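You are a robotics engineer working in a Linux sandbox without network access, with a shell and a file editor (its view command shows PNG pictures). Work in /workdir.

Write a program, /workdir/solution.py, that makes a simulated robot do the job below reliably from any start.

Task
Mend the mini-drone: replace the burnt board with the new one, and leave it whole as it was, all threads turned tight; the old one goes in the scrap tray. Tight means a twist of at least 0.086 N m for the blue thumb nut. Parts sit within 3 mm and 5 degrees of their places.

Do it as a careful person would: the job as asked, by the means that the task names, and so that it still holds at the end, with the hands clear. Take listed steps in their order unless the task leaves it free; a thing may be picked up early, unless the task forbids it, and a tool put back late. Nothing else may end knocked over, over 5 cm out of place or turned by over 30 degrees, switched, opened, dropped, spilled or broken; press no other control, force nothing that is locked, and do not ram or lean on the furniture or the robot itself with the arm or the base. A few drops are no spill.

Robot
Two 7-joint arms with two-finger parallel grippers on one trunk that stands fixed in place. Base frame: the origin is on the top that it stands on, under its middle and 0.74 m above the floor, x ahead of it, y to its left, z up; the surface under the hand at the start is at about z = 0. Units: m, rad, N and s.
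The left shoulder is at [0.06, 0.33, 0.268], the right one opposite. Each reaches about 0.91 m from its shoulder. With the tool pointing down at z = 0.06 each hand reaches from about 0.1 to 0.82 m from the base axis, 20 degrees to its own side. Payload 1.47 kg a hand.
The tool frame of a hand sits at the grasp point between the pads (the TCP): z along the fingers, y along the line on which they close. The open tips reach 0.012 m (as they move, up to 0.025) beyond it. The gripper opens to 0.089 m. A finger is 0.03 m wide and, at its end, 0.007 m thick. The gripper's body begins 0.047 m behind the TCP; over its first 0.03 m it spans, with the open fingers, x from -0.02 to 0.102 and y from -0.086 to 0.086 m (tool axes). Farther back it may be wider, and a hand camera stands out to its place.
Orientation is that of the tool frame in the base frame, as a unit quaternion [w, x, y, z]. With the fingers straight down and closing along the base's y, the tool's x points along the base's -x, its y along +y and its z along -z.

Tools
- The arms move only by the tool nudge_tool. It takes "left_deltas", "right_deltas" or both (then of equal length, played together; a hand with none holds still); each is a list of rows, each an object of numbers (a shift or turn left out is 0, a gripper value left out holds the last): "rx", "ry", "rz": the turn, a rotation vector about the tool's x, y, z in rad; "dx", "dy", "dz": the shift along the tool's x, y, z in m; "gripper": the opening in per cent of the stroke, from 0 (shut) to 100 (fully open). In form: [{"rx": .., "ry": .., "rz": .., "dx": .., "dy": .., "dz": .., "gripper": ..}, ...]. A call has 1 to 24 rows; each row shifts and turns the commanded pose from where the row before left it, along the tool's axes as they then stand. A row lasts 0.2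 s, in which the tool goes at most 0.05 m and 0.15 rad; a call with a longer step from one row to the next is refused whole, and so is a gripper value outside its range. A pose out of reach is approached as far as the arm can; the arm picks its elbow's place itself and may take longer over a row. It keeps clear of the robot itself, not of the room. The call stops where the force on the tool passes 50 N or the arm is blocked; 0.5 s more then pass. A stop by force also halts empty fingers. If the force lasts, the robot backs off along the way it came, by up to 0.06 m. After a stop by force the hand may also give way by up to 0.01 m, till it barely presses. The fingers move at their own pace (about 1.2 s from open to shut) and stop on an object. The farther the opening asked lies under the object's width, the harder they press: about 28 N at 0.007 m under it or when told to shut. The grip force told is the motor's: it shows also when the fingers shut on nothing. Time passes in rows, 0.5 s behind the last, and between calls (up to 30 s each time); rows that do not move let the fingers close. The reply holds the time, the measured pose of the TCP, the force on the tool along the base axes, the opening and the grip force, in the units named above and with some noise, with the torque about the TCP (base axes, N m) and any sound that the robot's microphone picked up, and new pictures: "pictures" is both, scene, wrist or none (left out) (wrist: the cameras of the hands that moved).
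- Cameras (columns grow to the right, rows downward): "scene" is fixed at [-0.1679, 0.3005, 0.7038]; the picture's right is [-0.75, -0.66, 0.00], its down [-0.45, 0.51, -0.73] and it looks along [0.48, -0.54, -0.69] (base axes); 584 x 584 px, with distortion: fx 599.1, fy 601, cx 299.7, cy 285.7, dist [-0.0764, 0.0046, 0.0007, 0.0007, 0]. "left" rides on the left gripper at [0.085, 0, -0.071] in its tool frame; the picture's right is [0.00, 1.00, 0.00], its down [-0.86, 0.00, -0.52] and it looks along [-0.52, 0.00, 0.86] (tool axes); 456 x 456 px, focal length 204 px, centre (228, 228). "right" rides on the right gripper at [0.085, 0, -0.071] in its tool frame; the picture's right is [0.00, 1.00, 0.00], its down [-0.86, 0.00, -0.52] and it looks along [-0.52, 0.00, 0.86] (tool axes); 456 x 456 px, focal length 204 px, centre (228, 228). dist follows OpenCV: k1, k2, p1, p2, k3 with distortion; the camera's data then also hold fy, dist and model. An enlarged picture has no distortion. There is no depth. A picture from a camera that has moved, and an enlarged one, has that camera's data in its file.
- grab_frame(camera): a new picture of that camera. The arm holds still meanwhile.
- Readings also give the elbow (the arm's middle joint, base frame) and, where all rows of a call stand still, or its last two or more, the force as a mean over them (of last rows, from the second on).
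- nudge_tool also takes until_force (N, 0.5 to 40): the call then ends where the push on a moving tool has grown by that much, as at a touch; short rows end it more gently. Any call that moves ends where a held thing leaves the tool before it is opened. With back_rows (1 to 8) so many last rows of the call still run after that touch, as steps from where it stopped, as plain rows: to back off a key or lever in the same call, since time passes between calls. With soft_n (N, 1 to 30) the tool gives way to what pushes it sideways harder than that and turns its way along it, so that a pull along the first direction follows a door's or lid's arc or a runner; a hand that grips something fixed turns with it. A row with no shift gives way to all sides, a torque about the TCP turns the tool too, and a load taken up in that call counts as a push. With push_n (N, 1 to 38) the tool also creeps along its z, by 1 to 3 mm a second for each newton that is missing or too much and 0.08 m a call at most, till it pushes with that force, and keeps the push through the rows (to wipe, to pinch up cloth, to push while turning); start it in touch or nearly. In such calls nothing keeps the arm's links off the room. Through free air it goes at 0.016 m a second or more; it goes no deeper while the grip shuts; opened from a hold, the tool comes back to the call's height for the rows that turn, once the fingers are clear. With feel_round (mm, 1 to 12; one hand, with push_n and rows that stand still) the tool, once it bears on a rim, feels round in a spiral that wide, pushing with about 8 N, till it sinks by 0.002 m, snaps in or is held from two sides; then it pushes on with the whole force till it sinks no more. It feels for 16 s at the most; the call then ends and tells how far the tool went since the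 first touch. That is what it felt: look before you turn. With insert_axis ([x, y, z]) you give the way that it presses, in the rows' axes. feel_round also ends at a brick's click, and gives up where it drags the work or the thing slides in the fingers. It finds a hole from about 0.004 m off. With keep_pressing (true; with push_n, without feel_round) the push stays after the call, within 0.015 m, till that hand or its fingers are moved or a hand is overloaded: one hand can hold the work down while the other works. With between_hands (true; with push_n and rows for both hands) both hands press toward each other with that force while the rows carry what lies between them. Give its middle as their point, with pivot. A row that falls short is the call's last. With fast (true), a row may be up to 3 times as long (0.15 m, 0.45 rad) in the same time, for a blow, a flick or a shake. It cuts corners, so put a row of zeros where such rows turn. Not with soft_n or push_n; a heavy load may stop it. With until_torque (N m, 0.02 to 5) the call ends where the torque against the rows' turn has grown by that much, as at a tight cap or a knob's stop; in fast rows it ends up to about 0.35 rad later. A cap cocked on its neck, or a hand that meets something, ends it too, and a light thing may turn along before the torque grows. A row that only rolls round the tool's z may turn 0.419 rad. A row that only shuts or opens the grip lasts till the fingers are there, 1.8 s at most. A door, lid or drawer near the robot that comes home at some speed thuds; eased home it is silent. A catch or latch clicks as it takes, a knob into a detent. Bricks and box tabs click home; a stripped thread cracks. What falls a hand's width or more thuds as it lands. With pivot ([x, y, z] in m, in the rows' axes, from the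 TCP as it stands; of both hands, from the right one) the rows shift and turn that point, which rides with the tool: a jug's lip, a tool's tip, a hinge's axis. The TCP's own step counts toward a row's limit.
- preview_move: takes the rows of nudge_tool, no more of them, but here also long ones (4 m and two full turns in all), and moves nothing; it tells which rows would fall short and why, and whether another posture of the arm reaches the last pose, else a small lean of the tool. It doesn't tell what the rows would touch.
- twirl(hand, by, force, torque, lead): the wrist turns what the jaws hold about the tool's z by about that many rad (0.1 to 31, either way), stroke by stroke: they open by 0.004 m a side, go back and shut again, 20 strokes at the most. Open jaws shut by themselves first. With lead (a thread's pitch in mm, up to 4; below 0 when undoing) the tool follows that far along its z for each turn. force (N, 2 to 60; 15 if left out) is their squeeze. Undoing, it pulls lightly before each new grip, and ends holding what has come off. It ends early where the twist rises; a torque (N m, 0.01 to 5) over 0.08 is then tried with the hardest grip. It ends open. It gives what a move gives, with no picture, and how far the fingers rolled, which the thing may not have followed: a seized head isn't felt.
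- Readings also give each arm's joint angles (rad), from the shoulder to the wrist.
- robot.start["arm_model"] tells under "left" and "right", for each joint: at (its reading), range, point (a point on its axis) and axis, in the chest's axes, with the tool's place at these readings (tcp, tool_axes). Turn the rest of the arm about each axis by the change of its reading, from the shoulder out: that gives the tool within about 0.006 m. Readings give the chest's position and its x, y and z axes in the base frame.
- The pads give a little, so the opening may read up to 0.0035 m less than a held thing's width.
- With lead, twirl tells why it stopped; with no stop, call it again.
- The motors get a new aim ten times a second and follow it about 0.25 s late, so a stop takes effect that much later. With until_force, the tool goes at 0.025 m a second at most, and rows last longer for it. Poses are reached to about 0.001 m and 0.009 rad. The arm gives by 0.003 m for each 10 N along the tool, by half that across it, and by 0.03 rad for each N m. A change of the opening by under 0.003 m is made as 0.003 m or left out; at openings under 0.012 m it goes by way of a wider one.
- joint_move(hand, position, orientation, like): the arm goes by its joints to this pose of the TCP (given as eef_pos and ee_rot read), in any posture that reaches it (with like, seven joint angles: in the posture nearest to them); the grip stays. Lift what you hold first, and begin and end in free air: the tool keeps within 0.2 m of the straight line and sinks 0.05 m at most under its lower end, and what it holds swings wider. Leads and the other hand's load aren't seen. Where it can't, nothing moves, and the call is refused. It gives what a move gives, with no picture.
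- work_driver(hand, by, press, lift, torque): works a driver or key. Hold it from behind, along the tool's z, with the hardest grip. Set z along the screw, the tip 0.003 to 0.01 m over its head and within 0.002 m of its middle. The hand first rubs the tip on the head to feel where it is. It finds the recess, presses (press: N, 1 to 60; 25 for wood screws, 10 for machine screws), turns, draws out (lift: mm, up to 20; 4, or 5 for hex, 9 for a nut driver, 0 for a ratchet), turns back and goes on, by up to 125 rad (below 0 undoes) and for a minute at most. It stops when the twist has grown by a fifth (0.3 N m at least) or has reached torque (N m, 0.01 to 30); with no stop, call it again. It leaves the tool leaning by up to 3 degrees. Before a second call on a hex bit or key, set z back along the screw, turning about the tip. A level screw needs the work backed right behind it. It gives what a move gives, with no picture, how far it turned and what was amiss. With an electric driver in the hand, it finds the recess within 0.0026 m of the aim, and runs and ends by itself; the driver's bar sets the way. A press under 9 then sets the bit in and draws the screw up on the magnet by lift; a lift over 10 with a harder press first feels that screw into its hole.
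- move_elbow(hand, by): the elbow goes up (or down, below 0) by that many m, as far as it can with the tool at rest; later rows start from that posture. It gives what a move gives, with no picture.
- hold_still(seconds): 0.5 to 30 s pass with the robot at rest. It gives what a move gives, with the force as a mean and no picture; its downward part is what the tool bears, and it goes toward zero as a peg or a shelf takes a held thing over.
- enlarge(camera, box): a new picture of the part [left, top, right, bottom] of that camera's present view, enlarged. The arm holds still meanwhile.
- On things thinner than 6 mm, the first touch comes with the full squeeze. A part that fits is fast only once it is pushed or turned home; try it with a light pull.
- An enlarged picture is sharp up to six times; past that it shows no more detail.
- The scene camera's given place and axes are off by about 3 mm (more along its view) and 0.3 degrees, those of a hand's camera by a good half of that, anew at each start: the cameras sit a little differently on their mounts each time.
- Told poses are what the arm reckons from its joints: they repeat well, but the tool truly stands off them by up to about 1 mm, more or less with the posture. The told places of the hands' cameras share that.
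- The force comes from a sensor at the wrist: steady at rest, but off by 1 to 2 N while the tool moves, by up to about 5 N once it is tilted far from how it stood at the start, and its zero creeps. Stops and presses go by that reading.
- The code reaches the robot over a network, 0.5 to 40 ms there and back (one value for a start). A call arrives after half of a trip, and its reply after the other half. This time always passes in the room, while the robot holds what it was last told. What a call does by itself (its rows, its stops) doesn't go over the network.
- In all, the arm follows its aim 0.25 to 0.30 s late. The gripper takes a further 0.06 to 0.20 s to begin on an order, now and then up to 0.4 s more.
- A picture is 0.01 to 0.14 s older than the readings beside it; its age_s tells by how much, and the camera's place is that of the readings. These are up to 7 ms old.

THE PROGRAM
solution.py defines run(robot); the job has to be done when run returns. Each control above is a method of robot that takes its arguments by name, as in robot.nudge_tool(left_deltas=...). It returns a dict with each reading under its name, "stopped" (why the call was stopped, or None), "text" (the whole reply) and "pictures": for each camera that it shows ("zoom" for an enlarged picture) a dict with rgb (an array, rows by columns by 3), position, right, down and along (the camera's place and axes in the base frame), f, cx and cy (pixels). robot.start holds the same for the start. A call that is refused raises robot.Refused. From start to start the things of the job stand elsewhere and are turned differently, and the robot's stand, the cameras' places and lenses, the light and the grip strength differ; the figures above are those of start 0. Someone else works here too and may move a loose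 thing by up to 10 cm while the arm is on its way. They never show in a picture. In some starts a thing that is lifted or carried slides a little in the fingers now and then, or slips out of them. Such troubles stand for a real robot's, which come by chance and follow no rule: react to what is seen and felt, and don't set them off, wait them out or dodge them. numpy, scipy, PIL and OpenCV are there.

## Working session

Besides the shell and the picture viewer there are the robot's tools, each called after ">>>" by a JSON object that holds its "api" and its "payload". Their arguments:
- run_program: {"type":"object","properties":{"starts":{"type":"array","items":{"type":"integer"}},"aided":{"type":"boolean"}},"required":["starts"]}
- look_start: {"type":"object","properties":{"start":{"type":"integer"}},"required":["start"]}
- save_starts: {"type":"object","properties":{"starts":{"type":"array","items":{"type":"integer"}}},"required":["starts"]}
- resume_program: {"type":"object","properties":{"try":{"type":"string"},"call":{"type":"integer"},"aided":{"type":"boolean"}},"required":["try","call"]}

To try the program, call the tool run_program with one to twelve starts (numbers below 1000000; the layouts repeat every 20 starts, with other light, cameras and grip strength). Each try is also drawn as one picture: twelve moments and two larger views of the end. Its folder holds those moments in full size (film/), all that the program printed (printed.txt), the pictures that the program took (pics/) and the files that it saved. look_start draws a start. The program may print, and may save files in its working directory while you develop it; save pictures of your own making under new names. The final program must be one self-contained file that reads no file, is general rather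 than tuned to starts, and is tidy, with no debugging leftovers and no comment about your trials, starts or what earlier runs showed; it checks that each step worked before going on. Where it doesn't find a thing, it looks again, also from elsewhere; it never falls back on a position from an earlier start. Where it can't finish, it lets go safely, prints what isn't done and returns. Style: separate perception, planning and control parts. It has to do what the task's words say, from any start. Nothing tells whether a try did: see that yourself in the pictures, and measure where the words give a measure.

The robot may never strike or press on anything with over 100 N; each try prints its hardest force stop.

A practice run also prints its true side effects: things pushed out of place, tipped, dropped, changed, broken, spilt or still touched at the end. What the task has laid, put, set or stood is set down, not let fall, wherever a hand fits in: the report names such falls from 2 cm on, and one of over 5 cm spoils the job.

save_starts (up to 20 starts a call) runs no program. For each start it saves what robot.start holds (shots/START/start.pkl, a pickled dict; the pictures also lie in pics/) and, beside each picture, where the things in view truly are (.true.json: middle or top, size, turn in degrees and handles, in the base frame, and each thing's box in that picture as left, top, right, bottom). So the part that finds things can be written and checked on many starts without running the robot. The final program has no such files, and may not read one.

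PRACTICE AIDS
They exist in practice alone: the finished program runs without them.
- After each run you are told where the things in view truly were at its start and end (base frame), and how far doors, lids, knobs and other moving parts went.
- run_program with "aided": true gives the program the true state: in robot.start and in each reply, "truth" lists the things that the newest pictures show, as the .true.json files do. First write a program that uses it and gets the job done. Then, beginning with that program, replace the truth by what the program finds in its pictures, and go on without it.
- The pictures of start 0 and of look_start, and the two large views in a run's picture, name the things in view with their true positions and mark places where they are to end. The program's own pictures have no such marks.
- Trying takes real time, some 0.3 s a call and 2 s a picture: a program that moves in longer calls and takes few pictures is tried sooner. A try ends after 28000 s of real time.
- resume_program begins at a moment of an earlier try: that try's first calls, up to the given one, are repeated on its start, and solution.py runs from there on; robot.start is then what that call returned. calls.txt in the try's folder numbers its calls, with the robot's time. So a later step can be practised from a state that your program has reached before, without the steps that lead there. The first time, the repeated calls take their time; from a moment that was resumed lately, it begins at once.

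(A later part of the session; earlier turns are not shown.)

```bash
cd /workdir && cat src/50_control.py src/60_bench.py
```

```text
# ======================================================================================
# Control
# ======================================================================================

GIVE = 0.0003             # metres that the arm yields along the tool for each newton
ROLL_ROW = 0.41           # the longest row that only rolls
SETTLE = [{}] * 4         # rows in which the arm comes to rest


def quaternion(frame):
    x, y, z, w = map(float, Rotation.from_matrix(frame[:3, :3]).as_quat())
    return [w, x, y, z]


def jaws(opening):
    return {"gripper": float(np.clip(100 * opening / STROKE, 0, 100))}


def rolls(angle, most=ROLL_ROW):
    count = int(abs(angle) / most) + 1
    return [{"rz": float(angle / count)}] * count


def after(frame, rows):
    """The pose that the rows lead to."""
    for row in rows:
        step = [row.get(key, 0) for key in ROW_KEYS]
        frame = frame @ pose(step[:3], turn(step[3:]))
    return frame


class Helper:
    """The right arm. It keeps out of the way, except while it holds the drone down."""

    RESTS = ((pose([0.298, -0.33, 0.87], turn([0, 1.8, 0]) @ turn([0, 0, np.pi])), [0, -0.7, 0, 1.3, 0, 1.2, 0]),
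             (tool_pose([0.36, -0.36, 0.58], -0.5), [0, -0.2, 0, 1.2, 0, 2.2, -2.7]))
    AT_WORK = [0.1, -0.3, 0, 2.5, 0.5, 1.3, 0.7]
    HOVER = 0.12

    def __init__(self, robot):
        self.robot = robot
        self.tool = None                    # its pose on the drone, while it is at work there
        self.height = 0.0                   # over that pose
        self.used = []                      # the poses in which it has held the drone so far
        self.stowed = False

    def swing(self, frame, joints):
        """Move by the joints; tells whether the arm could."""
        try:
            self.robot.joint_move(hand="right", position=frame[:3, 3].tolist(), orientation=quaternion(frame), like=joints)
        except self.robot.Refused:
            return False
        return True

    def sink(self, by, stride, first=(), **options):
        """Go straight down, or up; gives why the move was stopped, if it was."""
        count = int(abs(by) / stride) + 1
        row = dict(zip(ROW_KEYS[:3], (-self.tool[2, :3] * by / count).tolist()))
        reply = self.robot.nudge_tool(right_deltas=[*first, *[row] * count], **options)
        self.height = reply["right_eef_pos"][2] - self.tool[2, 3]
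        return reply["stopped"]

    def hold_down(self, poses):
        """Press on the drone, at the first of the poses that the arm can take."""
        self.stowed = False
        self.tool = next((tool for tool in poses if self.swing(raised(tool, self.HOVER), self.AT_WORK)), None)
        if self.tool is None:
            raise Setback("the right hand can't reach the drone")
        self.used.append(self.tool)
        self.sink(self.HOVER - 0.025, 0.02, first=[jaws(STEADYING_GAP)], until_force=8)
        if not self.sink(self.height + 0.006, 0.0015, until_force=3) or abs(self.height) > 0.005:
            raise Setback("the right hand didn't meet the drone's rim")
        reply = self.robot.nudge_tool(right_deltas=[{}] * 6, push_n=10, keep_pressing=True,
                                      insert_axis=(-self.tool[2, :3]).tolist())
        if reply["right_eef_pos"][2] < self.tool[2, 3] - 0.006:
            raise Setback("the right hand slid off the drone's rim")

    def stow(self):
        """Lift the hand off, and point the arm upward, clear of the left arm's ways."""
        if self.tool is not None:
            self.sink(self.height - self.HOVER, 0.02)
            self.tool = None
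        self.stowed = self.stowed or any(self.swing(frame, joints) for frame, joints in self.RESTS)
        if not self.stowed:
            raise Trouble("the right arm can't be moved out of the way")


class Hand:
    """The left arm, its gripper and its camera.

    The joints move in coarse steps, so the measured pose scatters round the commanded one,
    from which all rows start. Both are kept: pose and aim.
    """

    JOINT_END = 2.85                        # of the wrist's last joint
    USUAL = [0.9, 0.1, 0, 1.8, 0, 1.3, 0]   # the joints with the fingers pointing down in the open air

    def __init__(self, robot):
        self.robot = robot
        self.mount = np.zeros(6)
        self.load = None                    # the part that it holds,
        self.grip = None                    # that part's pose in the tool frame,
        self.grip_seen = None               # and that pose as the camera last saw it
        self.obstacles = np.zeros(TABLE.x.shape)        # heights of what stands taller than the work
        self.zero = 0.0                     # the upward force that the sensor tells with nothing in the hand
        self.tare()
        self.aim = self.pose
        self.lens = View(robot.grab_frame(camera="left")["pictures"]["left"])
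        self.lens_place = inverse(self.pose) @ self.lens.told

    def note(self, reply):
        w, x, y, z = reply["left_ee_rot"]
        self.pose = pose(reply["left_eef_pos"], Rotation.from_quat([x, y, z, w]).as_matrix())
        self.width = reply["left_grip_width"]
        self.joint = reply["left_joint angles"][6]
        return reply

    def play(self, rows, **options):
        """Run the rows; gives why they were stopped, if they were."""
        for first in range(0, len(rows), 24):
            reply = self.note(self.robot.nudge_tool(left_deltas=rows[first:first + 24], **options))
            stopped = reply["stopped"]
            self.aim = self.pose if stopped or "out of reach" in reply["text"] else after(self.aim, rows[first:first + 24])
            if self.load and (self.width < self.load.width - 0.005 or "left the tool" in (stopped or "")):
                part, self.load = self.load, None
                part.state, part.pose = ASTRAY, level([*self.pose[:2, 3], 0], yaw_of(self.pose @ self.grip))
                raise Setback(f"the {part.name} slipped out of the fingers")
            if stopped:
                return stopped
        return None

    def weight(self):
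        """Come to rest; gives how much more the tool bears than at the last tare."""
        reply = self.note(self.robot.hold_still(seconds=0.5))
        return self.zero - reply.get("left_mean force", reply["left_ft_force"])[2]

    def tare(self):
        self.zero -= self.weight()

    def rows_in_reach(self, rows):
        """How many of the rows the arm can follow."""
        short = re.search(r"fall short: rows? (\d+)", self.robot.preview_move(left_deltas=rows)["text"])
        return int(short.group(1)) - 1 if short else len(rows)

    def can_reach(self, *poses):
        rows = rows_along(route(self.aim, poses[0], self.obstacles) + list(poses[1:]), stride=0.2, swing=0.7)
        return len(rows) <= 24 and self.rows_in_reach(rows) == len(rows)

    def go(self, goal, within=0.004):
        """Move through free air."""
        poses = route(self.aim, goal, self.obstacles)
        for _ in range(2):
            stopped = self.play(rows_along(poses, stride=0.025 if self.load else 0.035) + SETTLE)
            miss = inverse(self.aim) @ self.pose
            gap = np.linalg.norm(miss[:3, 3]) + 0.05 * np.linalg.norm(turn_vector(miss))
            trust = 0.25 if gap < 0.002 else 1.0
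            self.aim = self.aim @ pose(trust * miss[:3, 3], turn(trust * turn_vector(miss)))
            short = np.linalg.norm(self.aim[:3, 3] - goal[:3, 3])
            if stopped or short > 0.04:
                break
            if short < (0.001 if within < 0.01 else within):
                return
            poses = [self.aim, goal]
        if stopped or short > within:
            raise Setback(f"the arm didn't get through: {stopped or 'out of reach'}")

    def shift(self, by, stride=0.02):
        self.play(rows_along([self.aim, shifted(self.aim, by)], stride) + [{}])

    def rise(self, height):
        """Go up to that height; from under the other arm's shoulder, out first."""
        for _ in range(3):
            self.shift([0, 0, max(0.0, height - self.pose[2, 3])], stride=0.012)
            if self.pose[2, 3] > height - 0.005:
                return
            outward = OPEN_AIR - self.pose[:2, 3]
            self.feel(0.04 * heading(np.arctan2(outward[1], outward[0])), force=6, stride=0.005)

    def feel(self, by, force=3.0, stride=0.0015):
        """Move slowly by that much, or till something is touched; tells which."""
        start, along = self.aim, np.divide(by, np.linalg.norm(by))
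        if not self.play(rows_along([start, shifted(start, by)], stride), until_force=force):
            return False
        self.aim = shifted(start, along * ((self.pose - start)[:3, 3] @ along))
        return True

    def open(self, opening):
        self.load = None
        if abs(self.width - opening) > 0.002:
            self.play([jaws(opening)])

    def shut_on(self, part):
        """Close the fingers; tells whether they hold something of the part's width."""
        self.play([jaws(0)])
        return -0.004 < self.width - part.width < 0.0025

    def take(self, part, grip):
        part.state, self.load, self.grip, self.grip_seen = HELD, part, grip, None

    def pull(self):
        """Lift what is gripped a little and set it back; gives the weight on the tool while it was up."""
        self.play([{"dz": -0.002}] * 2 + SETTLE)
        weight = self.weight()
        self.play([{"dz": 0.002}] * 2)
        return weight

    def twirl(self, torque):
        """Turn forward with the hardest grip; tells whether the twist rose to that torque."""
        reply = self.note(self.robot.twirl(hand="left", by=1.0, force=60, torque=torque, lead=PITCH / MM))
        self.aim = self.pose
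        return "rose" in reply["text"]

    def meets(self, torque):
        """Roll forward slowly; tells whether what is gripped resists with that twist."""
        return "torque" in (self.play(rolls(0.6, 0.03), until_torque=torque) or "")

    def roll_room(self, low, high):
        """The part of that range of wrist angles through which the tool can roll from here."""
        back, forth = (min(0.24 * max(0, self.rows_in_reach([{"rz": sign * 0.24}] * 24) - 1), self.JOINT_END + sign * self.joint)
                       for sign in (-1, 1))
        return max(low, wrist_angle(self.aim) - forth), min(high, wrist_angle(self.aim) + back)

    def roll_to(self, wrist, opening):
        """Open the fingers and roll the tool to that wrist angle, which falls as the tool rolls forward."""
        self.play([jaws(opening)] + rolls(wrist_angle(self.aim) - wrist))

    def raise_elbow(self):
        """Undo the sinking of the elbow that long rolls bring about."""
        self.note(self.robot.move_elbow(hand="left", by=0.2))

    def unwind(self):
        """Go back to the usual posture, in the open air above all that stands on the table."""
        place = [*OPEN_AIR, 0.33]
        self.play(rows_along([self.aim, raised(self.aim, max(0.0, 0.2 - self.aim[2, 3])), pose(place, self.aim[:3, :3])]))
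        if self.pose[2, 3] > 0.3:
            self.note(self.robot.joint_move(hand="left", position=place, like=self.USUAL,
                                            orientation=quaternion(tool_pose(place, easy_yaw(place)))))
            self.aim = self.pose

    def hidden(self, with_load):
        """Boxes around the fingers and the load, which the camera can't see through."""
        inner, tip = self.width / 2 - 0.0007, tip_reach(self.width)
        boxes = [box((-0.016, 0.016), (side * inner, side * (inner + spread)), heights)
                 for side in (1, -1) for spread, heights in ((0.012, (-0.02, tip)), (0.045, (-0.05, -0.01)))]
        boxes.append(box((-0.02, 0.035), (-0.09, 0.09), (-0.07, -0.045)))
        if self.load and with_load:
            x, y, z = self.load.model.size + 0.002
            boxes.append(carry(self.grip, box((-x / 2, x / 2), (-y / 2, y / 2), (0, z))))
        return [carry(self.pose, corners) for corners in boxes]

    def view_of(self, picture, past_load=True):
        view = View(picture, self.mount)
        self.pose = view.told @ inverse(self.lens_place)
        view.hide(self.hidden(past_load))
        return view

    def look_around(self):
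        return self.view_of(self.robot.grab_frame(camera="left")["pictures"]["left"])

    def look_at(self, point, field, past_load=True):
        """An enlarged picture that shows about field metres around the point."""
        local = carry(inverse(self.pose @ self.lens_place), point)
        side = self.lens.rgb.shape[0]
        size = int(np.clip(self.lens.focal[0] * field / local[2], side / 6, side))
        middle = self.lens.centre + self.lens.focal * local[:2] / local[2]
        left, top = np.clip(middle - size / 2, 0, side - size).astype(int).tolist()
        picture = self.robot.enlarge(camera="left", box=[left, top, left + size, top + size])["pictures"]["zoom"]
        return self.view_of(picture, past_load)



# ======================================================================================
# Tracking
# ======================================================================================

SURVEYS = ((([0.30, -0.05, 0.33], 0.5 * np.pi), ([0.33, -0.08, 0.33], np.pi)),
           (([0.20, 0.05, 0.24], 0.75 * np.pi), ([0.40, 0.05, 0.30], 0.5 * np.pi), ([0.34, -0.25, 0.28], 1.25 * np.pi)))


class Bench:
    """Keeps track of the things on the table, by looking at them with the hand camera."""

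    def __init__(self, hand):
        self.hand = hand
        self.drone, self.layout = None, None
        self.nuts = [Part(f"{name} nut", NUT, 0.0024, 0.010, 0.008, seat=stud + [0, 0, CANOPY.size[2]])
                     for name, stud in zip(("first", "second"), STUDS)]
        self.canopy = Part("canopy", CANOPY, 0.006, 0.013, STUD_HEIGHT)
        self.old_board = Part("burnt board", BOARD, 0.0018, 0.012, PIN_HEIGHT, burnt=True)
        self.new_board = Part("new board", BOARD, 0.0018, 0.012, PIN_HEIGHT, burnt=False, state=ASIDE)
        self.plate = Part("drone", PLATE)
        self.parts = [self.canopy, self.old_board, self.new_board, self.plate, *self.nuts]

    def others(self, part=None):
        """The parts whose places are known, but for that one."""
        return [other for other in self.parts if other not in (part, self.plate)
                and other.state not in (HELD, ASTRAY) and other.pose is not None]

    def around(self, part=None):
        """The layout as it is now, without that part."""
        return self.layout.furnish(self.drone, self.others(part))

    def survey(self, stations=SURVEYS[0]):
        """Wide pictures from above: they give the layout and the drone's rough place."""
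        views = []
        self.hand.open(STROKE)
        for place, yaw in stations:
            self.hand.go(tool_pose(place, yaw))
            views.append(self.hand.look_around())
        where = ~TABLE.near(MAST, 0.12) & ~TABLE.near(RIGHT_SHOULDER, 0.13)
        if self.drone is not None:
            where &= TABLE.near(self.drone[:2, 3], 0.15)
        found = agreed([sightings(TABLE, view, DRONE, 0.0, where) for view in views])
        if not found:
            raise Setback("the drone isn't in view")
        place, yaw = found[0][1][:3, 3], yaw_of(found[0][1])
        before = np.pi if self.drone is None else yaw_of(self.drone)
        self.put_drone(level(place, before + wrap(4 * (yaw - before)) / 4))      # the ducts look alike each quarter turn
        if self.layout is None:
            self.layout = Layout(views, self.drone)
            self.hand.obstacles = self.layout.leaflet
        elif stations is SURVEYS[0] or self.layout.tray is None:
            self.layout.renew(views)
        return views

    def put_drone(self, frame):
        """Note the drone's place. Its frame keeps pointing the way it did."""
        yaw = yaw_of(frame)
        if np.cos(yaw - (np.pi if self.drone is None else yaw_of(self.drone))) < 0:
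            yaw += np.pi
        self.drone = level([*frame[:2, 3], PLATE_Z], yaw)
        for part in self.parts:
            if part.mounted:
                part.pose = raised(self.drone @ part.seat, part.rise)

    def guesses(self, part):
        """Places to look for a part: where it was last seen, then, with the hand free, what surveys show."""
        yaw = 0.0 if part.pose is None else yaw_of(part.pose)
        if part.pose is not None:
            yield level(part.middle - part.model.size * [0, 0, 0.5], yaw)
        for stations in () if self.hand.load else SURVEYS:
            views = self.survey(stations)
            if part.mounted:
                yield part.pose
            else:
                yield from (level(place, yaw) for place in self.candidates(views, part))

    def candidates(self, views, part):
        """The likeliest places of a loose part in wide pictures: on the table or, if it has fallen, on the drone."""
        middle = self.drone[:2, 3]
        found = agreed([sightings(TABLE, view, part.model, 0.002, self.layout.depth < 0.02) for view in views])
        found = [(score * (0.4 if flat_gap(frame[:2, 3], middle) < 0.1 else 1), frame) for score, frame in found
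                 if part.state == ASTRAY or not TABLE.read(TABLE.under(self.drone, 0.085, 0.085), frame[:2, 3])]
        if part.state == ASTRAY:
            grid = patch(middle, 0.16, TABLE.grain)
            found += agreed([sightings(grid, view, part.model, PLATE_Z, grid.near(middle, 0.12)) for view in views])
        known = [other.pose[:2, 3] for other in self.others(part) if other.model in (part.model, NUT)]
        return by_cost([(-score, frame[:3, 3]) for score, frame in found if flat_gap(frame[:2, 3], MAST) > 0.05
                        and all(flat_gap(frame[:2, 3], place) > 0.015 for place in known)])[:4]

    def look_down(self, point, field, yaw=None):
        """Close pictures from above: from two places, or with a load in the hand from one."""
        pairs = lookouts(point, tool_yaw(self.hand.pose) if yaw is None else yaw, self.layout)
        for pair in pairs[:12]:
            stops = pair[:1] if self.hand.load else pair
            if self.hand.can_reach(*stops):
                views = []
                for stop in stops:
                    self.hand.go(stop, within=0.03)
                    views.append(self.hand.look_at(point, field))
                return views
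        return []

    def find(self, part, yaw=None):
        """Measure a part's pose, searching for it if it has gone. Gives the pictures."""
        for guess in self.guesses(part):
            field = 0.13 if part.mounted else part.model.size[0] + (0.07 if part.state == ASTRAY else 0.05)
            views = self.look_down(guess[:3, 3] + part.model.size * [0, 0, 0.5], field, yaw)
            if part.mounted:
                frame = recognise(views, part, guess, LYING)
            else:
                frame = recognise(views, part, guess, FREE, self.around(part).grounds_near(guess[:2, 3], 0.03))
            if frame is not None and not any(other.model is part.model and flat_gap(frame[:2, 3], other.pose[:2, 3]) < 0.008
                                             and not part.mounted for other in self.others(part)):
                part.face = face_seen(views, part, frame)
                part.pose = frame if part.mounted else self.layout.settled(frame)
                return views
        raise Setback(f"the {part.name} isn't in view")

    def find_drone(self, yaw=None):
        """Measure the drone's pose by the uppermost part on its plate. Gives the pictures."""
        top = next(part for part in self.parts if part.mounted)
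        views = self.find(top, yaw)
        frame = top.pose
        if self.hand.mount.any():
            frame = fit(views, top.model, level([*frame[:2, 3], PLATE_Z], yaw_of(frame)), AT_HEIGHT)[0]
        if top is not self.canopy and top is not self.new_board:
            top.seat = self.new_board.seat = np.eye(4) if np.cos(yaw_of(frame) - yaw_of(self.drone)) > 0 else HALF_TURN
        self.put_drone(frame)
        return views

    def find_tray(self):
        """Measure the tray's pose."""
        rough = self.layout.tray
        views = self.look_down(rough[:3, 3] + [0, 0, 0.02], 0.16) if rough is not None else []
        if views:
            tray, share = fit(views, TRAY, level([*rough[:2, 3], 0], yaw_of(rough)), AT_HEIGHT, reach=8 * MM)
            if share > 0.35:
                return tray
        raise Setback("the scrap tray isn't in view")

    def in_tray(self, part):
        """Whether the part is seen to lie inside the tray."""
        self.find(part)
        return np.all(np.abs(inverse(self.find_tray()) @ part.pose)[:3, 3] < [0.04, 0.04, 0.014])

    def calibrate(self):
        """Correct the hand camera's mount from pictures of the canopy all round."""
        hand, canopy = self.hand, self.canopy
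        views = self.find_drone()
        middle = carry(canopy.pose, [0, 0, 0.02])
        for swing in (0.5, 0, -0.5):
            stop = tool_pose(middle + [0, 0, 0.075], easy_yaw(middle) + swing * np.pi)
            hand.go(stop)
            views.append(hand.look_at(middle, 0.11))
        frames = [recognise([view], canopy, canopy.pose, LYING) for view in views]
        if any(frame is None for frame in frames):
            raise Setback("the canopy isn't in every picture")
        place, mount = mount_from(views, frames, PLATE_Z)
        views[0].correct(mount)
        frame, _ = fit(views, CANOPY, level(place, yaw_of(frames[0])), AT_HEIGHT, with_mount=True)
        if np.mean([support([view], CANOPY, frame) for view in views]) < 0.7:
            raise Setback("the pictures of the canopy don't agree")
        hand.mount = views[0].mount
        self.put_drone(frame)

    def confirm(self, part):
        """One more picture of a part, from just above it; gives how it has to be moved to fit that picture."""
        view = self.hand.look_at(carry(part.pose, [0, 0, 0.006]), part.model.size[0] + 0.03)
        frame, share = fit([view], part.face, part.pose, AT_HEIGHT * [1, 1, 1, 1, 1, 1e-3 if part.model is NUT else 1])
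        if share < 0.5:
            raise Setback(f"the {part.name} isn't where it was")
        change, part.pose = frame @ inverse(part.pose), frame
        return change

    def check_grip(self):
        """See whether the load has slid in the fingers since the last look; gives by how much."""
        hand, model = self.hand, self.hand.load.face
        grip = hand.grip if hand.grip_seen is None else hand.grip_seen
        view = hand.look_at(carry(hand.pose @ grip, [0, 0, 0.006]), model.size[0] + 0.03, past_load=False)
        guess = hand.pose @ grip
        fits = [fit([view], model, hand.pose @ shifted(grip, [0, 0, sunk]), IN_JAWS, 4 * MM, hand.pose[:3, :3])
                for sunk in (0, 0.004, 0.008)]
        frame, share = max(fits, key=lambda found: found[1] + 0.05 * (found is fits[0]))
        if share < (0.35 if model is NUT else 0.45):
            return np.inf
        corners = box(*[(-0.5, 0.5)] * 2, [0.5]) * model.size * (0.1 if model is NUT else 1)
        slid = np.abs(view.project(carry(frame, corners)) - view.project(carry(guess, corners))).mean(0).max()
        slid *= view.grain_at(frame[:3, 3]) * (hand.grip_seen is not None)
        if slid > 0.4 * MM:
            hand.grip = inverse(hand.pose) @ frame @ inverse(hand.grip_seen) @ hand.grip
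        if slid > 0.4 * MM or hand.grip_seen is None:
            hand.grip_seen = inverse(hand.pose) @ frame
        return slid

    def seat_error(self, part):
        """How a part that was put on stands against its place: sideways, in height and in angle."""
        seat = self.drone @ part.seat
        views = self.look_down(carry(seat, [0, 0, part.model.size[2] / 2]), 0.11 if part is self.canopy else 0.09)
        frame = recognise(views, part, part.pose, LYING if part.model is NUT else FREE)
        if frame is None:
            return np.inf, np.inf, np.inf
        part.pose = frame
        if part.model is NUT:
            base, share = fit(views, CANOPY, self.drone, LYING)
            seat = base @ part.seat if share > 0.4 else seat
        error = inverse(seat) @ frame
        return np.hypot(*error[:2, 3]), error[2, 3], 0.0 if part.model is NUT else np.linalg.norm(turn_vector(error))
```

```bash
cd /workdir && cat src/70_job.py
```

```text
# ======================================================================================
# The job
# ======================================================================================

TIGHT = 0.11              # N m; the twist that a nut has to bear, with a margin over what is asked
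ATTEMPTS = 8              # at each step


class Repair:
    """The steps of the job."""

    def __init__(self, robot):
        self.helper = Helper(robot)
        self.hand = Hand(robot)
        self.bench = Bench(self.hand)
        self.inspected = False

    def steps_left(self):
        """The steps that are still to do, in their order, as (name, action, parts)."""
        bench, steps = self.bench, []
        if not self.hand.mount.any():
            steps.append(("look over the table", self.look_over, ()))
        if bench.old_board.state != SCRAPPED:
            steps += [(f"take off the {part.name}", self.take_off, (part,))
                      for part in (*bench.nuts, bench.canopy) if part.state != ASIDE]
            steps.append(("scrap the burnt board", self.scrap, (bench.old_board,)))
        steps += [(f"put on the {part.name}", self.put_on, (part,)) for part in (bench.new_board, bench.canopy, *bench.nuts)
                  if not (part.mounted and bench.new_board.mounted)]
        steps += [(f"tighten the {nut.name}", self.tighten, (nut,)) for nut in bench.nuts if not nut.tight]
        return steps + [("inspect the drone", self.inspect, ())] * (not self.inspected)

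    def look_over(self):
        self.helper.stow()
        self.bench.survey()
        self.bench.calibrate()

    # ---- taking and laying down

    def first_in_reach(self, poses):
        return next((tool for tool in poses[:80] if self.hand.can_reach(tool @ pose([0, 0, -0.055]), tool)), None)

    def close_in(self, part, poses):
        """Bring the open fingers around a part, at the first of the poses that the arm can take."""
        hand = self.hand
        tool = self.first_in_reach(poses)
        if tool is None:
            raise Setback(f"the {part.name} is out of reach")
        hand.open(part.opening)
        hand.go(tool @ pose([0, 0, -0.055]))
        hand.tare()
        tool = self.bench.confirm(part) @ tool
        hand.go(tool @ pose([0, 0, -0.004 - part.model.size[2] + part.tip_height]))
        if hand.feel(tool[:3, 3] - hand.aim[:3, 3]):
            if hand.pose[2, 3] - tool[2, 3] > 0.003:
                raise Setback(f"the fingers met something by the {part.name}")
            hand.shift([0, 0, 0.001])

    def pick(self, part):
        hand, bench = self.hand, self.bench
        if part.mounted:
            bench.find_drone()
            self.close_in(part, mounted_grasps(part, bench.around(part)))
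        else:
            bench.find(part)
            if part is bench.new_board and part.face is BOARD_BACK:
                raise Trouble(f"the {part.name} lies on its face")
            self.close_in(part, (righting_grasps if part.toppled else grasps)(part, bench.around(part)))
        if part.model is NUT and part.mounted:
            self.unscrew(part)
        grip, mounted = held_as(part, hand.pose), part.mounted
        if not hand.shut_on(part):
            raise Setback(f"the fingers missed the {part.name}")
        hand.take(part, grip)
        bench.check_grip()
        lift = np.array([0, 0, part.entry + 0.005]) if mounted else -0.04 * hand.pose[:3, 2]
        hand.shift(lift, stride=0.008)
        if mounted and hand.weight() > DRONE_WEIGHT / 2:
            hand.shift(-lift, stride=0.004)
            self.let_go(MOUNTED)
            raise Setback(f"the {part.name} is stuck, and lifts the drone with it")

    def lower(self, tool, above, force=3.0):
        """Lower the load onto its place from that height; gives how far above the place it stopped."""
        hand = self.hand
        hand.go(raised(tool, above))
        hand.feel([0, 0, -above - 0.005], force)
        return hand.pose[2, 3] - tool[2, 3]

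    def let_go(self, state):
        hand, part = self.hand, self.hand.load
        part.pose, part.state = hand.pose @ hand.grip, state
        hand.open(part.opening)
        hand.shift(-0.04 * hand.pose[:3, 2])

    def lay_aside(self, part):
        """Stand the load on a bare place near the drone. The nuts leave the best place to the canopy."""
        hand, bench = self.hand, self.bench
        layout, near, yaw, shunned = bench.around(part), bench.drone[:2, 3], tool_yaw(hand.pose), []
        if bench.canopy.mounted and bench.old_board.mounted:
            foot = inverse(plain_grasp(bench.canopy, np.eye(4)))
            shunned = [(tool[:2, 3], 0.065) for tool in parking_poses(bench.canopy, foot, yaw, layout, near, [])[:1]]
        for _ in range(8):
            foot = footing(part, hand.grip)
            poses = parking_poses(part, foot, yaw, layout, near, shunned)[:12]
            if not poses:
                break
            tool = self.first_in_reach(poses)
            spot = (poses[0] if tool is None else tool) @ foot
            shunned.append((spot[:2, 3], 0.02))
            if tool is None:
                continue
            hand.go(raised(tool, 0.045))
            doubt = 0.005 if bench.check_grip() < np.inf else 0.011      # of the height at which it touches down
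            tool = spot @ inverse(footing(part, hand.grip))
            if not hand.feel([0, 0, -0.03], force=6, stride=0.005) and self.lower(tool, 0.012) < doubt:
                self.let_go(ASIDE)
                part.pose = level([*part.middle[:2], 0], yaw_of(spot))
                return
            hand.shift([0, 0, 0.04])
        raise Setback(f"there is no room for the {part.name}")

    def take_off(self, part):
        if not self.hand.load:
            self.pick(part)
        self.lay_aside(part)

    def lay_in_tray(self, part):
        hand, bench = self.hand, self.bench
        if not hand.load:
            self.pick(part)
        tray = bench.find_tray()
        bench.check_grip()
        tool = self.first_in_reach(tray_poses(tray, hand.grip, bench.around(part)))
        if tool is None:
            raise Setback("the scrap tray is out of reach")
        if self.lower(tool, 0.025) > 0.008:
            raise Setback(f"the {part.name} met the tray's rim")
        self.let_go(ASTRAY)

    def scrap(self, part):
        if part.state != ASTRAY or not self.bench.in_tray(part):
            self.lay_in_tray(part)
            if not self.bench.in_tray(part):
                raise Setback(f"the {part.name} isn't seen in the tray")
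        part.state = SCRAPPED

    # ---- putting together

    def take_square(self, part):
        """Get a part into a hold that fits between the studs; from any other it is laid down and taken again."""
        hand = self.hand
        for _ in range(4):
            if not hand.load:
                self.pick(part)
            seen = self.bench.check_grip() < np.inf
            if seen and hand.grip[2, 2] < -0.94 and abs(hand.grip[1, 1]) > 0.99 and abs(hand.grip[0, 3]) < 0.018:
                return
            self.lay_aside(part)
            hand.raise_elbow()
        raise Setback(f"the {part.name} can't be taken square")

    def put_on(self, part):
        hand, bench = self.hand, self.bench
        self.take_square(part)

        def seat():
            frame = bench.drone @ part.seat
            if part.model is NUT:
                frame = level(frame[:3, 3], easy_yaw(frame[:3, 3]) - tool_yaw(inverse(hand.grip)))
            return frame @ inverse(hand.grip)

        bench.find_drone(tool_yaw(seat()))
        part.rise = THREAD_LENGTH * (part.model is NUT)
        for across in np.array([[0, 0, 0], [1, 0, 0], [-1, 0, 0], [0, 1, 0], [0, -1, 0]]) * 0.9 * MM:
            hand.go(raised(seat(), part.entry + 0.008))
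            if bench.check_grip() == np.inf:
                raise Setback(f"the {part.name} has shifted in the fingers")
            tool = raised(seat() @ pose(across), part.rise)
            height = self.lower(tool, part.entry - part.rise + 0.003)
            if height > part.leeway:
                hand.feel([0, 0, -height - 0.004], force=6)
                height = hand.pose[2, 3] - tool[2, 3]
            if -0.003 < height < part.leeway:
                self.let_go(MOUNTED)
                return self.check_seat(part)
            if height < 0:
                break
        hand.shift([0, 0, part.entry + 0.012], stride=0.008)
        raise Setback(f"the {part.name} doesn't go onto its seat")

    def check_seat(self, part):
        aside, above, askew = self.bench.seat_error(part)
        play = 1 if part.model is NUT else 2.5          # the others hide the plate, which may have moved under them
        if aside > 0.002 * play or above > part.rise + 0.0025 or askew > np.radians(4) * play:
            part.state = ASTRAY
            raise Setback(f"the {part.name} doesn't sit in its place")

    # ---- threads

    def stroke(self, nut, angle, bearing, pace=ROLL_ROW, **options):
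        """Grip the nut, bear on it and turn it, following its thread; tells whether the turn was stopped."""
        hand = self.hand
        if not hand.shut_on(nut):
            raise Setback(f"the fingers missed the {nut.name}")
        wrist = wrist_angle(hand.aim)
        stopped = hand.play([{"dz": bearing * GIVE}] + rolls(angle, pace), **options)
        nut.rise = float(np.clip(nut.rise + (wrist_angle(hand.aim) - wrist) * THREAD_LEAD, 0, THREAD_LENGTH))
        nut.pose = level([*hand.pose[:2, 3], (self.bench.drone @ nut.seat)[2, 3] + nut.rise], 0)
        hand.play([{"dz": float(hand.aim[2, 3] - plain_grasp(nut, nut.pose)[2, 3])}])
        return stopped is not None

    def unscrew(self, nut):
        """Turn the nut off its thread, till it can be lifted without the drone. Bearing on it keeps the drone still."""
        hand = self.hand
        low, high = hand.roll_room(-WRIST_SWEEP, WRIST_SWEEP)
        for _ in range(int(80 / max(high - low, 1.0))):
            hand.roll_to(low, nut.opening)
            may_be_off = nut.rise == THREAD_LENGTH
            if may_be_off:
                hand.tare()
            self.stroke(nut, low - high, bearing=10)
            if may_be_off and hand.pull() < 1.0:
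                return
        raise Setback(f"the {nut.name} doesn't come off")

    def screw_down(self, nut, low, high):
        """Run the nut down its thread till it meets the canopy, and turn it tight there."""
        hand, stops = self.hand, 0
        low, high = hand.roll_room(low, high)
        for _ in range(int(70 / max(high - low, 1.0))):
            hand.roll_to(high, nut.opening)
            near = nut.rise < 0.0012
            stopped = self.stroke(nut, high - low, bearing=5, pace=0.22 if near else ROLL_ROW, until_torque=0.09)
            stops = (stops + 1) * stopped
            if stops > (0 if near else 1):
                hand.roll_to(high - 0.2, nut.opening)
                if hand.twirl(TIGHT + 0.04):
                    hand.roll_to(high - 0.2, nut.opening)
                    nut.tight = hand.shut_on(nut) and hand.meets(TIGHT)
            if nut.tight:
                nut.rise = 0.0
                return hand.open(nut.opening)
        raise Setback(f"the {nut.name} doesn't get tight")

    def tighten(self, nut):
        bench = self.bench
        if self.helper.tool is None:
            views = bench.find_drone()
            if nut.rise == THREAD_LENGTH and recognise(views, nut, nut.pose, LYING) is None:
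                nut.state = ASTRAY
                raise Setback(f"the {nut.name} isn't on its stud")
            self.stand_aside()
            self.helper.hold_down(steadying_poses(bench.drone, bench.around(), self.helper.used)[:12])
        low, high = free_sweep(nut, self.helper.tool)
        self.close_in(nut, [screwing_grasp(nut, wrist) for wrist in np.linspace(high, low, 6)])
        self.screw_down(nut, low, high)
        self.hand.shift([0, 0, 0.055])

    def stand_aside(self):
        """Make room for the right hand."""
        place = self.bench.drone[:3, 3] + [0, 0.17, 0.15]
        self.hand.go(tool_pose(place, easy_yaw(place) + wrist_angle(self.hand.pose)))

    def release_drone(self):
        if self.helper.tool is not None:
            self.stand_aside()
            self.helper.stow()

    def inspect(self):
        """See that canopy and nuts sit in their places."""
        self.release_drone()
        self.bench.find_drone()
        for nut in self.bench.nuts:
            aside, above, _ = self.bench.seat_error(nut)
            if aside > 0.002 or above > 0.0025:
                nut.tight = False
                raise Setback(f"the {nut.name} doesn't sit on the canopy")
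        self.inspected = True

    # ---- after a setback, and at the end

    def back_off(self):
        hand = self.hand
        if not hand.load:
            hand.open(hand.width + 0.008)
        hand.rise(CRUISE)
        self.release_drone()
        if not hand.load:
            hand.open(STROKE)

    def start_afresh(self):
        """Free the hand and look over the table again."""
        self.hand.unwind()
        if self.hand.load:
            self.lay_aside(self.hand.load)
        self.bench.survey()

    def finish(self):
        """Set down what is still held, and leave the work."""
        hand = self.hand
        try:
            self.back_off()
            if hand.load:
                self.lay_aside(hand.load)
        except (Trouble, hand.robot.Refused):
            if hand.load:
                hand.feel([0, 0, -hand.pose[2, 3]], stride=0.004)
                self.let_go(ASTRAY)
        hand.rise(0.2)


def run(robot):
    repair = Repair(robot)
    setbacks = collections.Counter()
    while repair.steps_left():
        name, action, parts = repair.steps_left()[0]
        try:
            if setbacks[name]:
                repair.back_off()
            repair.hand.raise_elbow()
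            if setbacks[name] and setbacks[name] % 2 == 0:
                repair.start_afresh()
            action(*parts)
            print("done:", name)
        except (Trouble, robot.Refused) as trouble:
            print(f"{name}: {trouble}")
            setbacks[name] += 1
            if setbacks[name] >= ATTEMPTS:
                print("not done:", ", ".join(step[0] for step in repair.steps_left()))
                break
    repair.finish()
```

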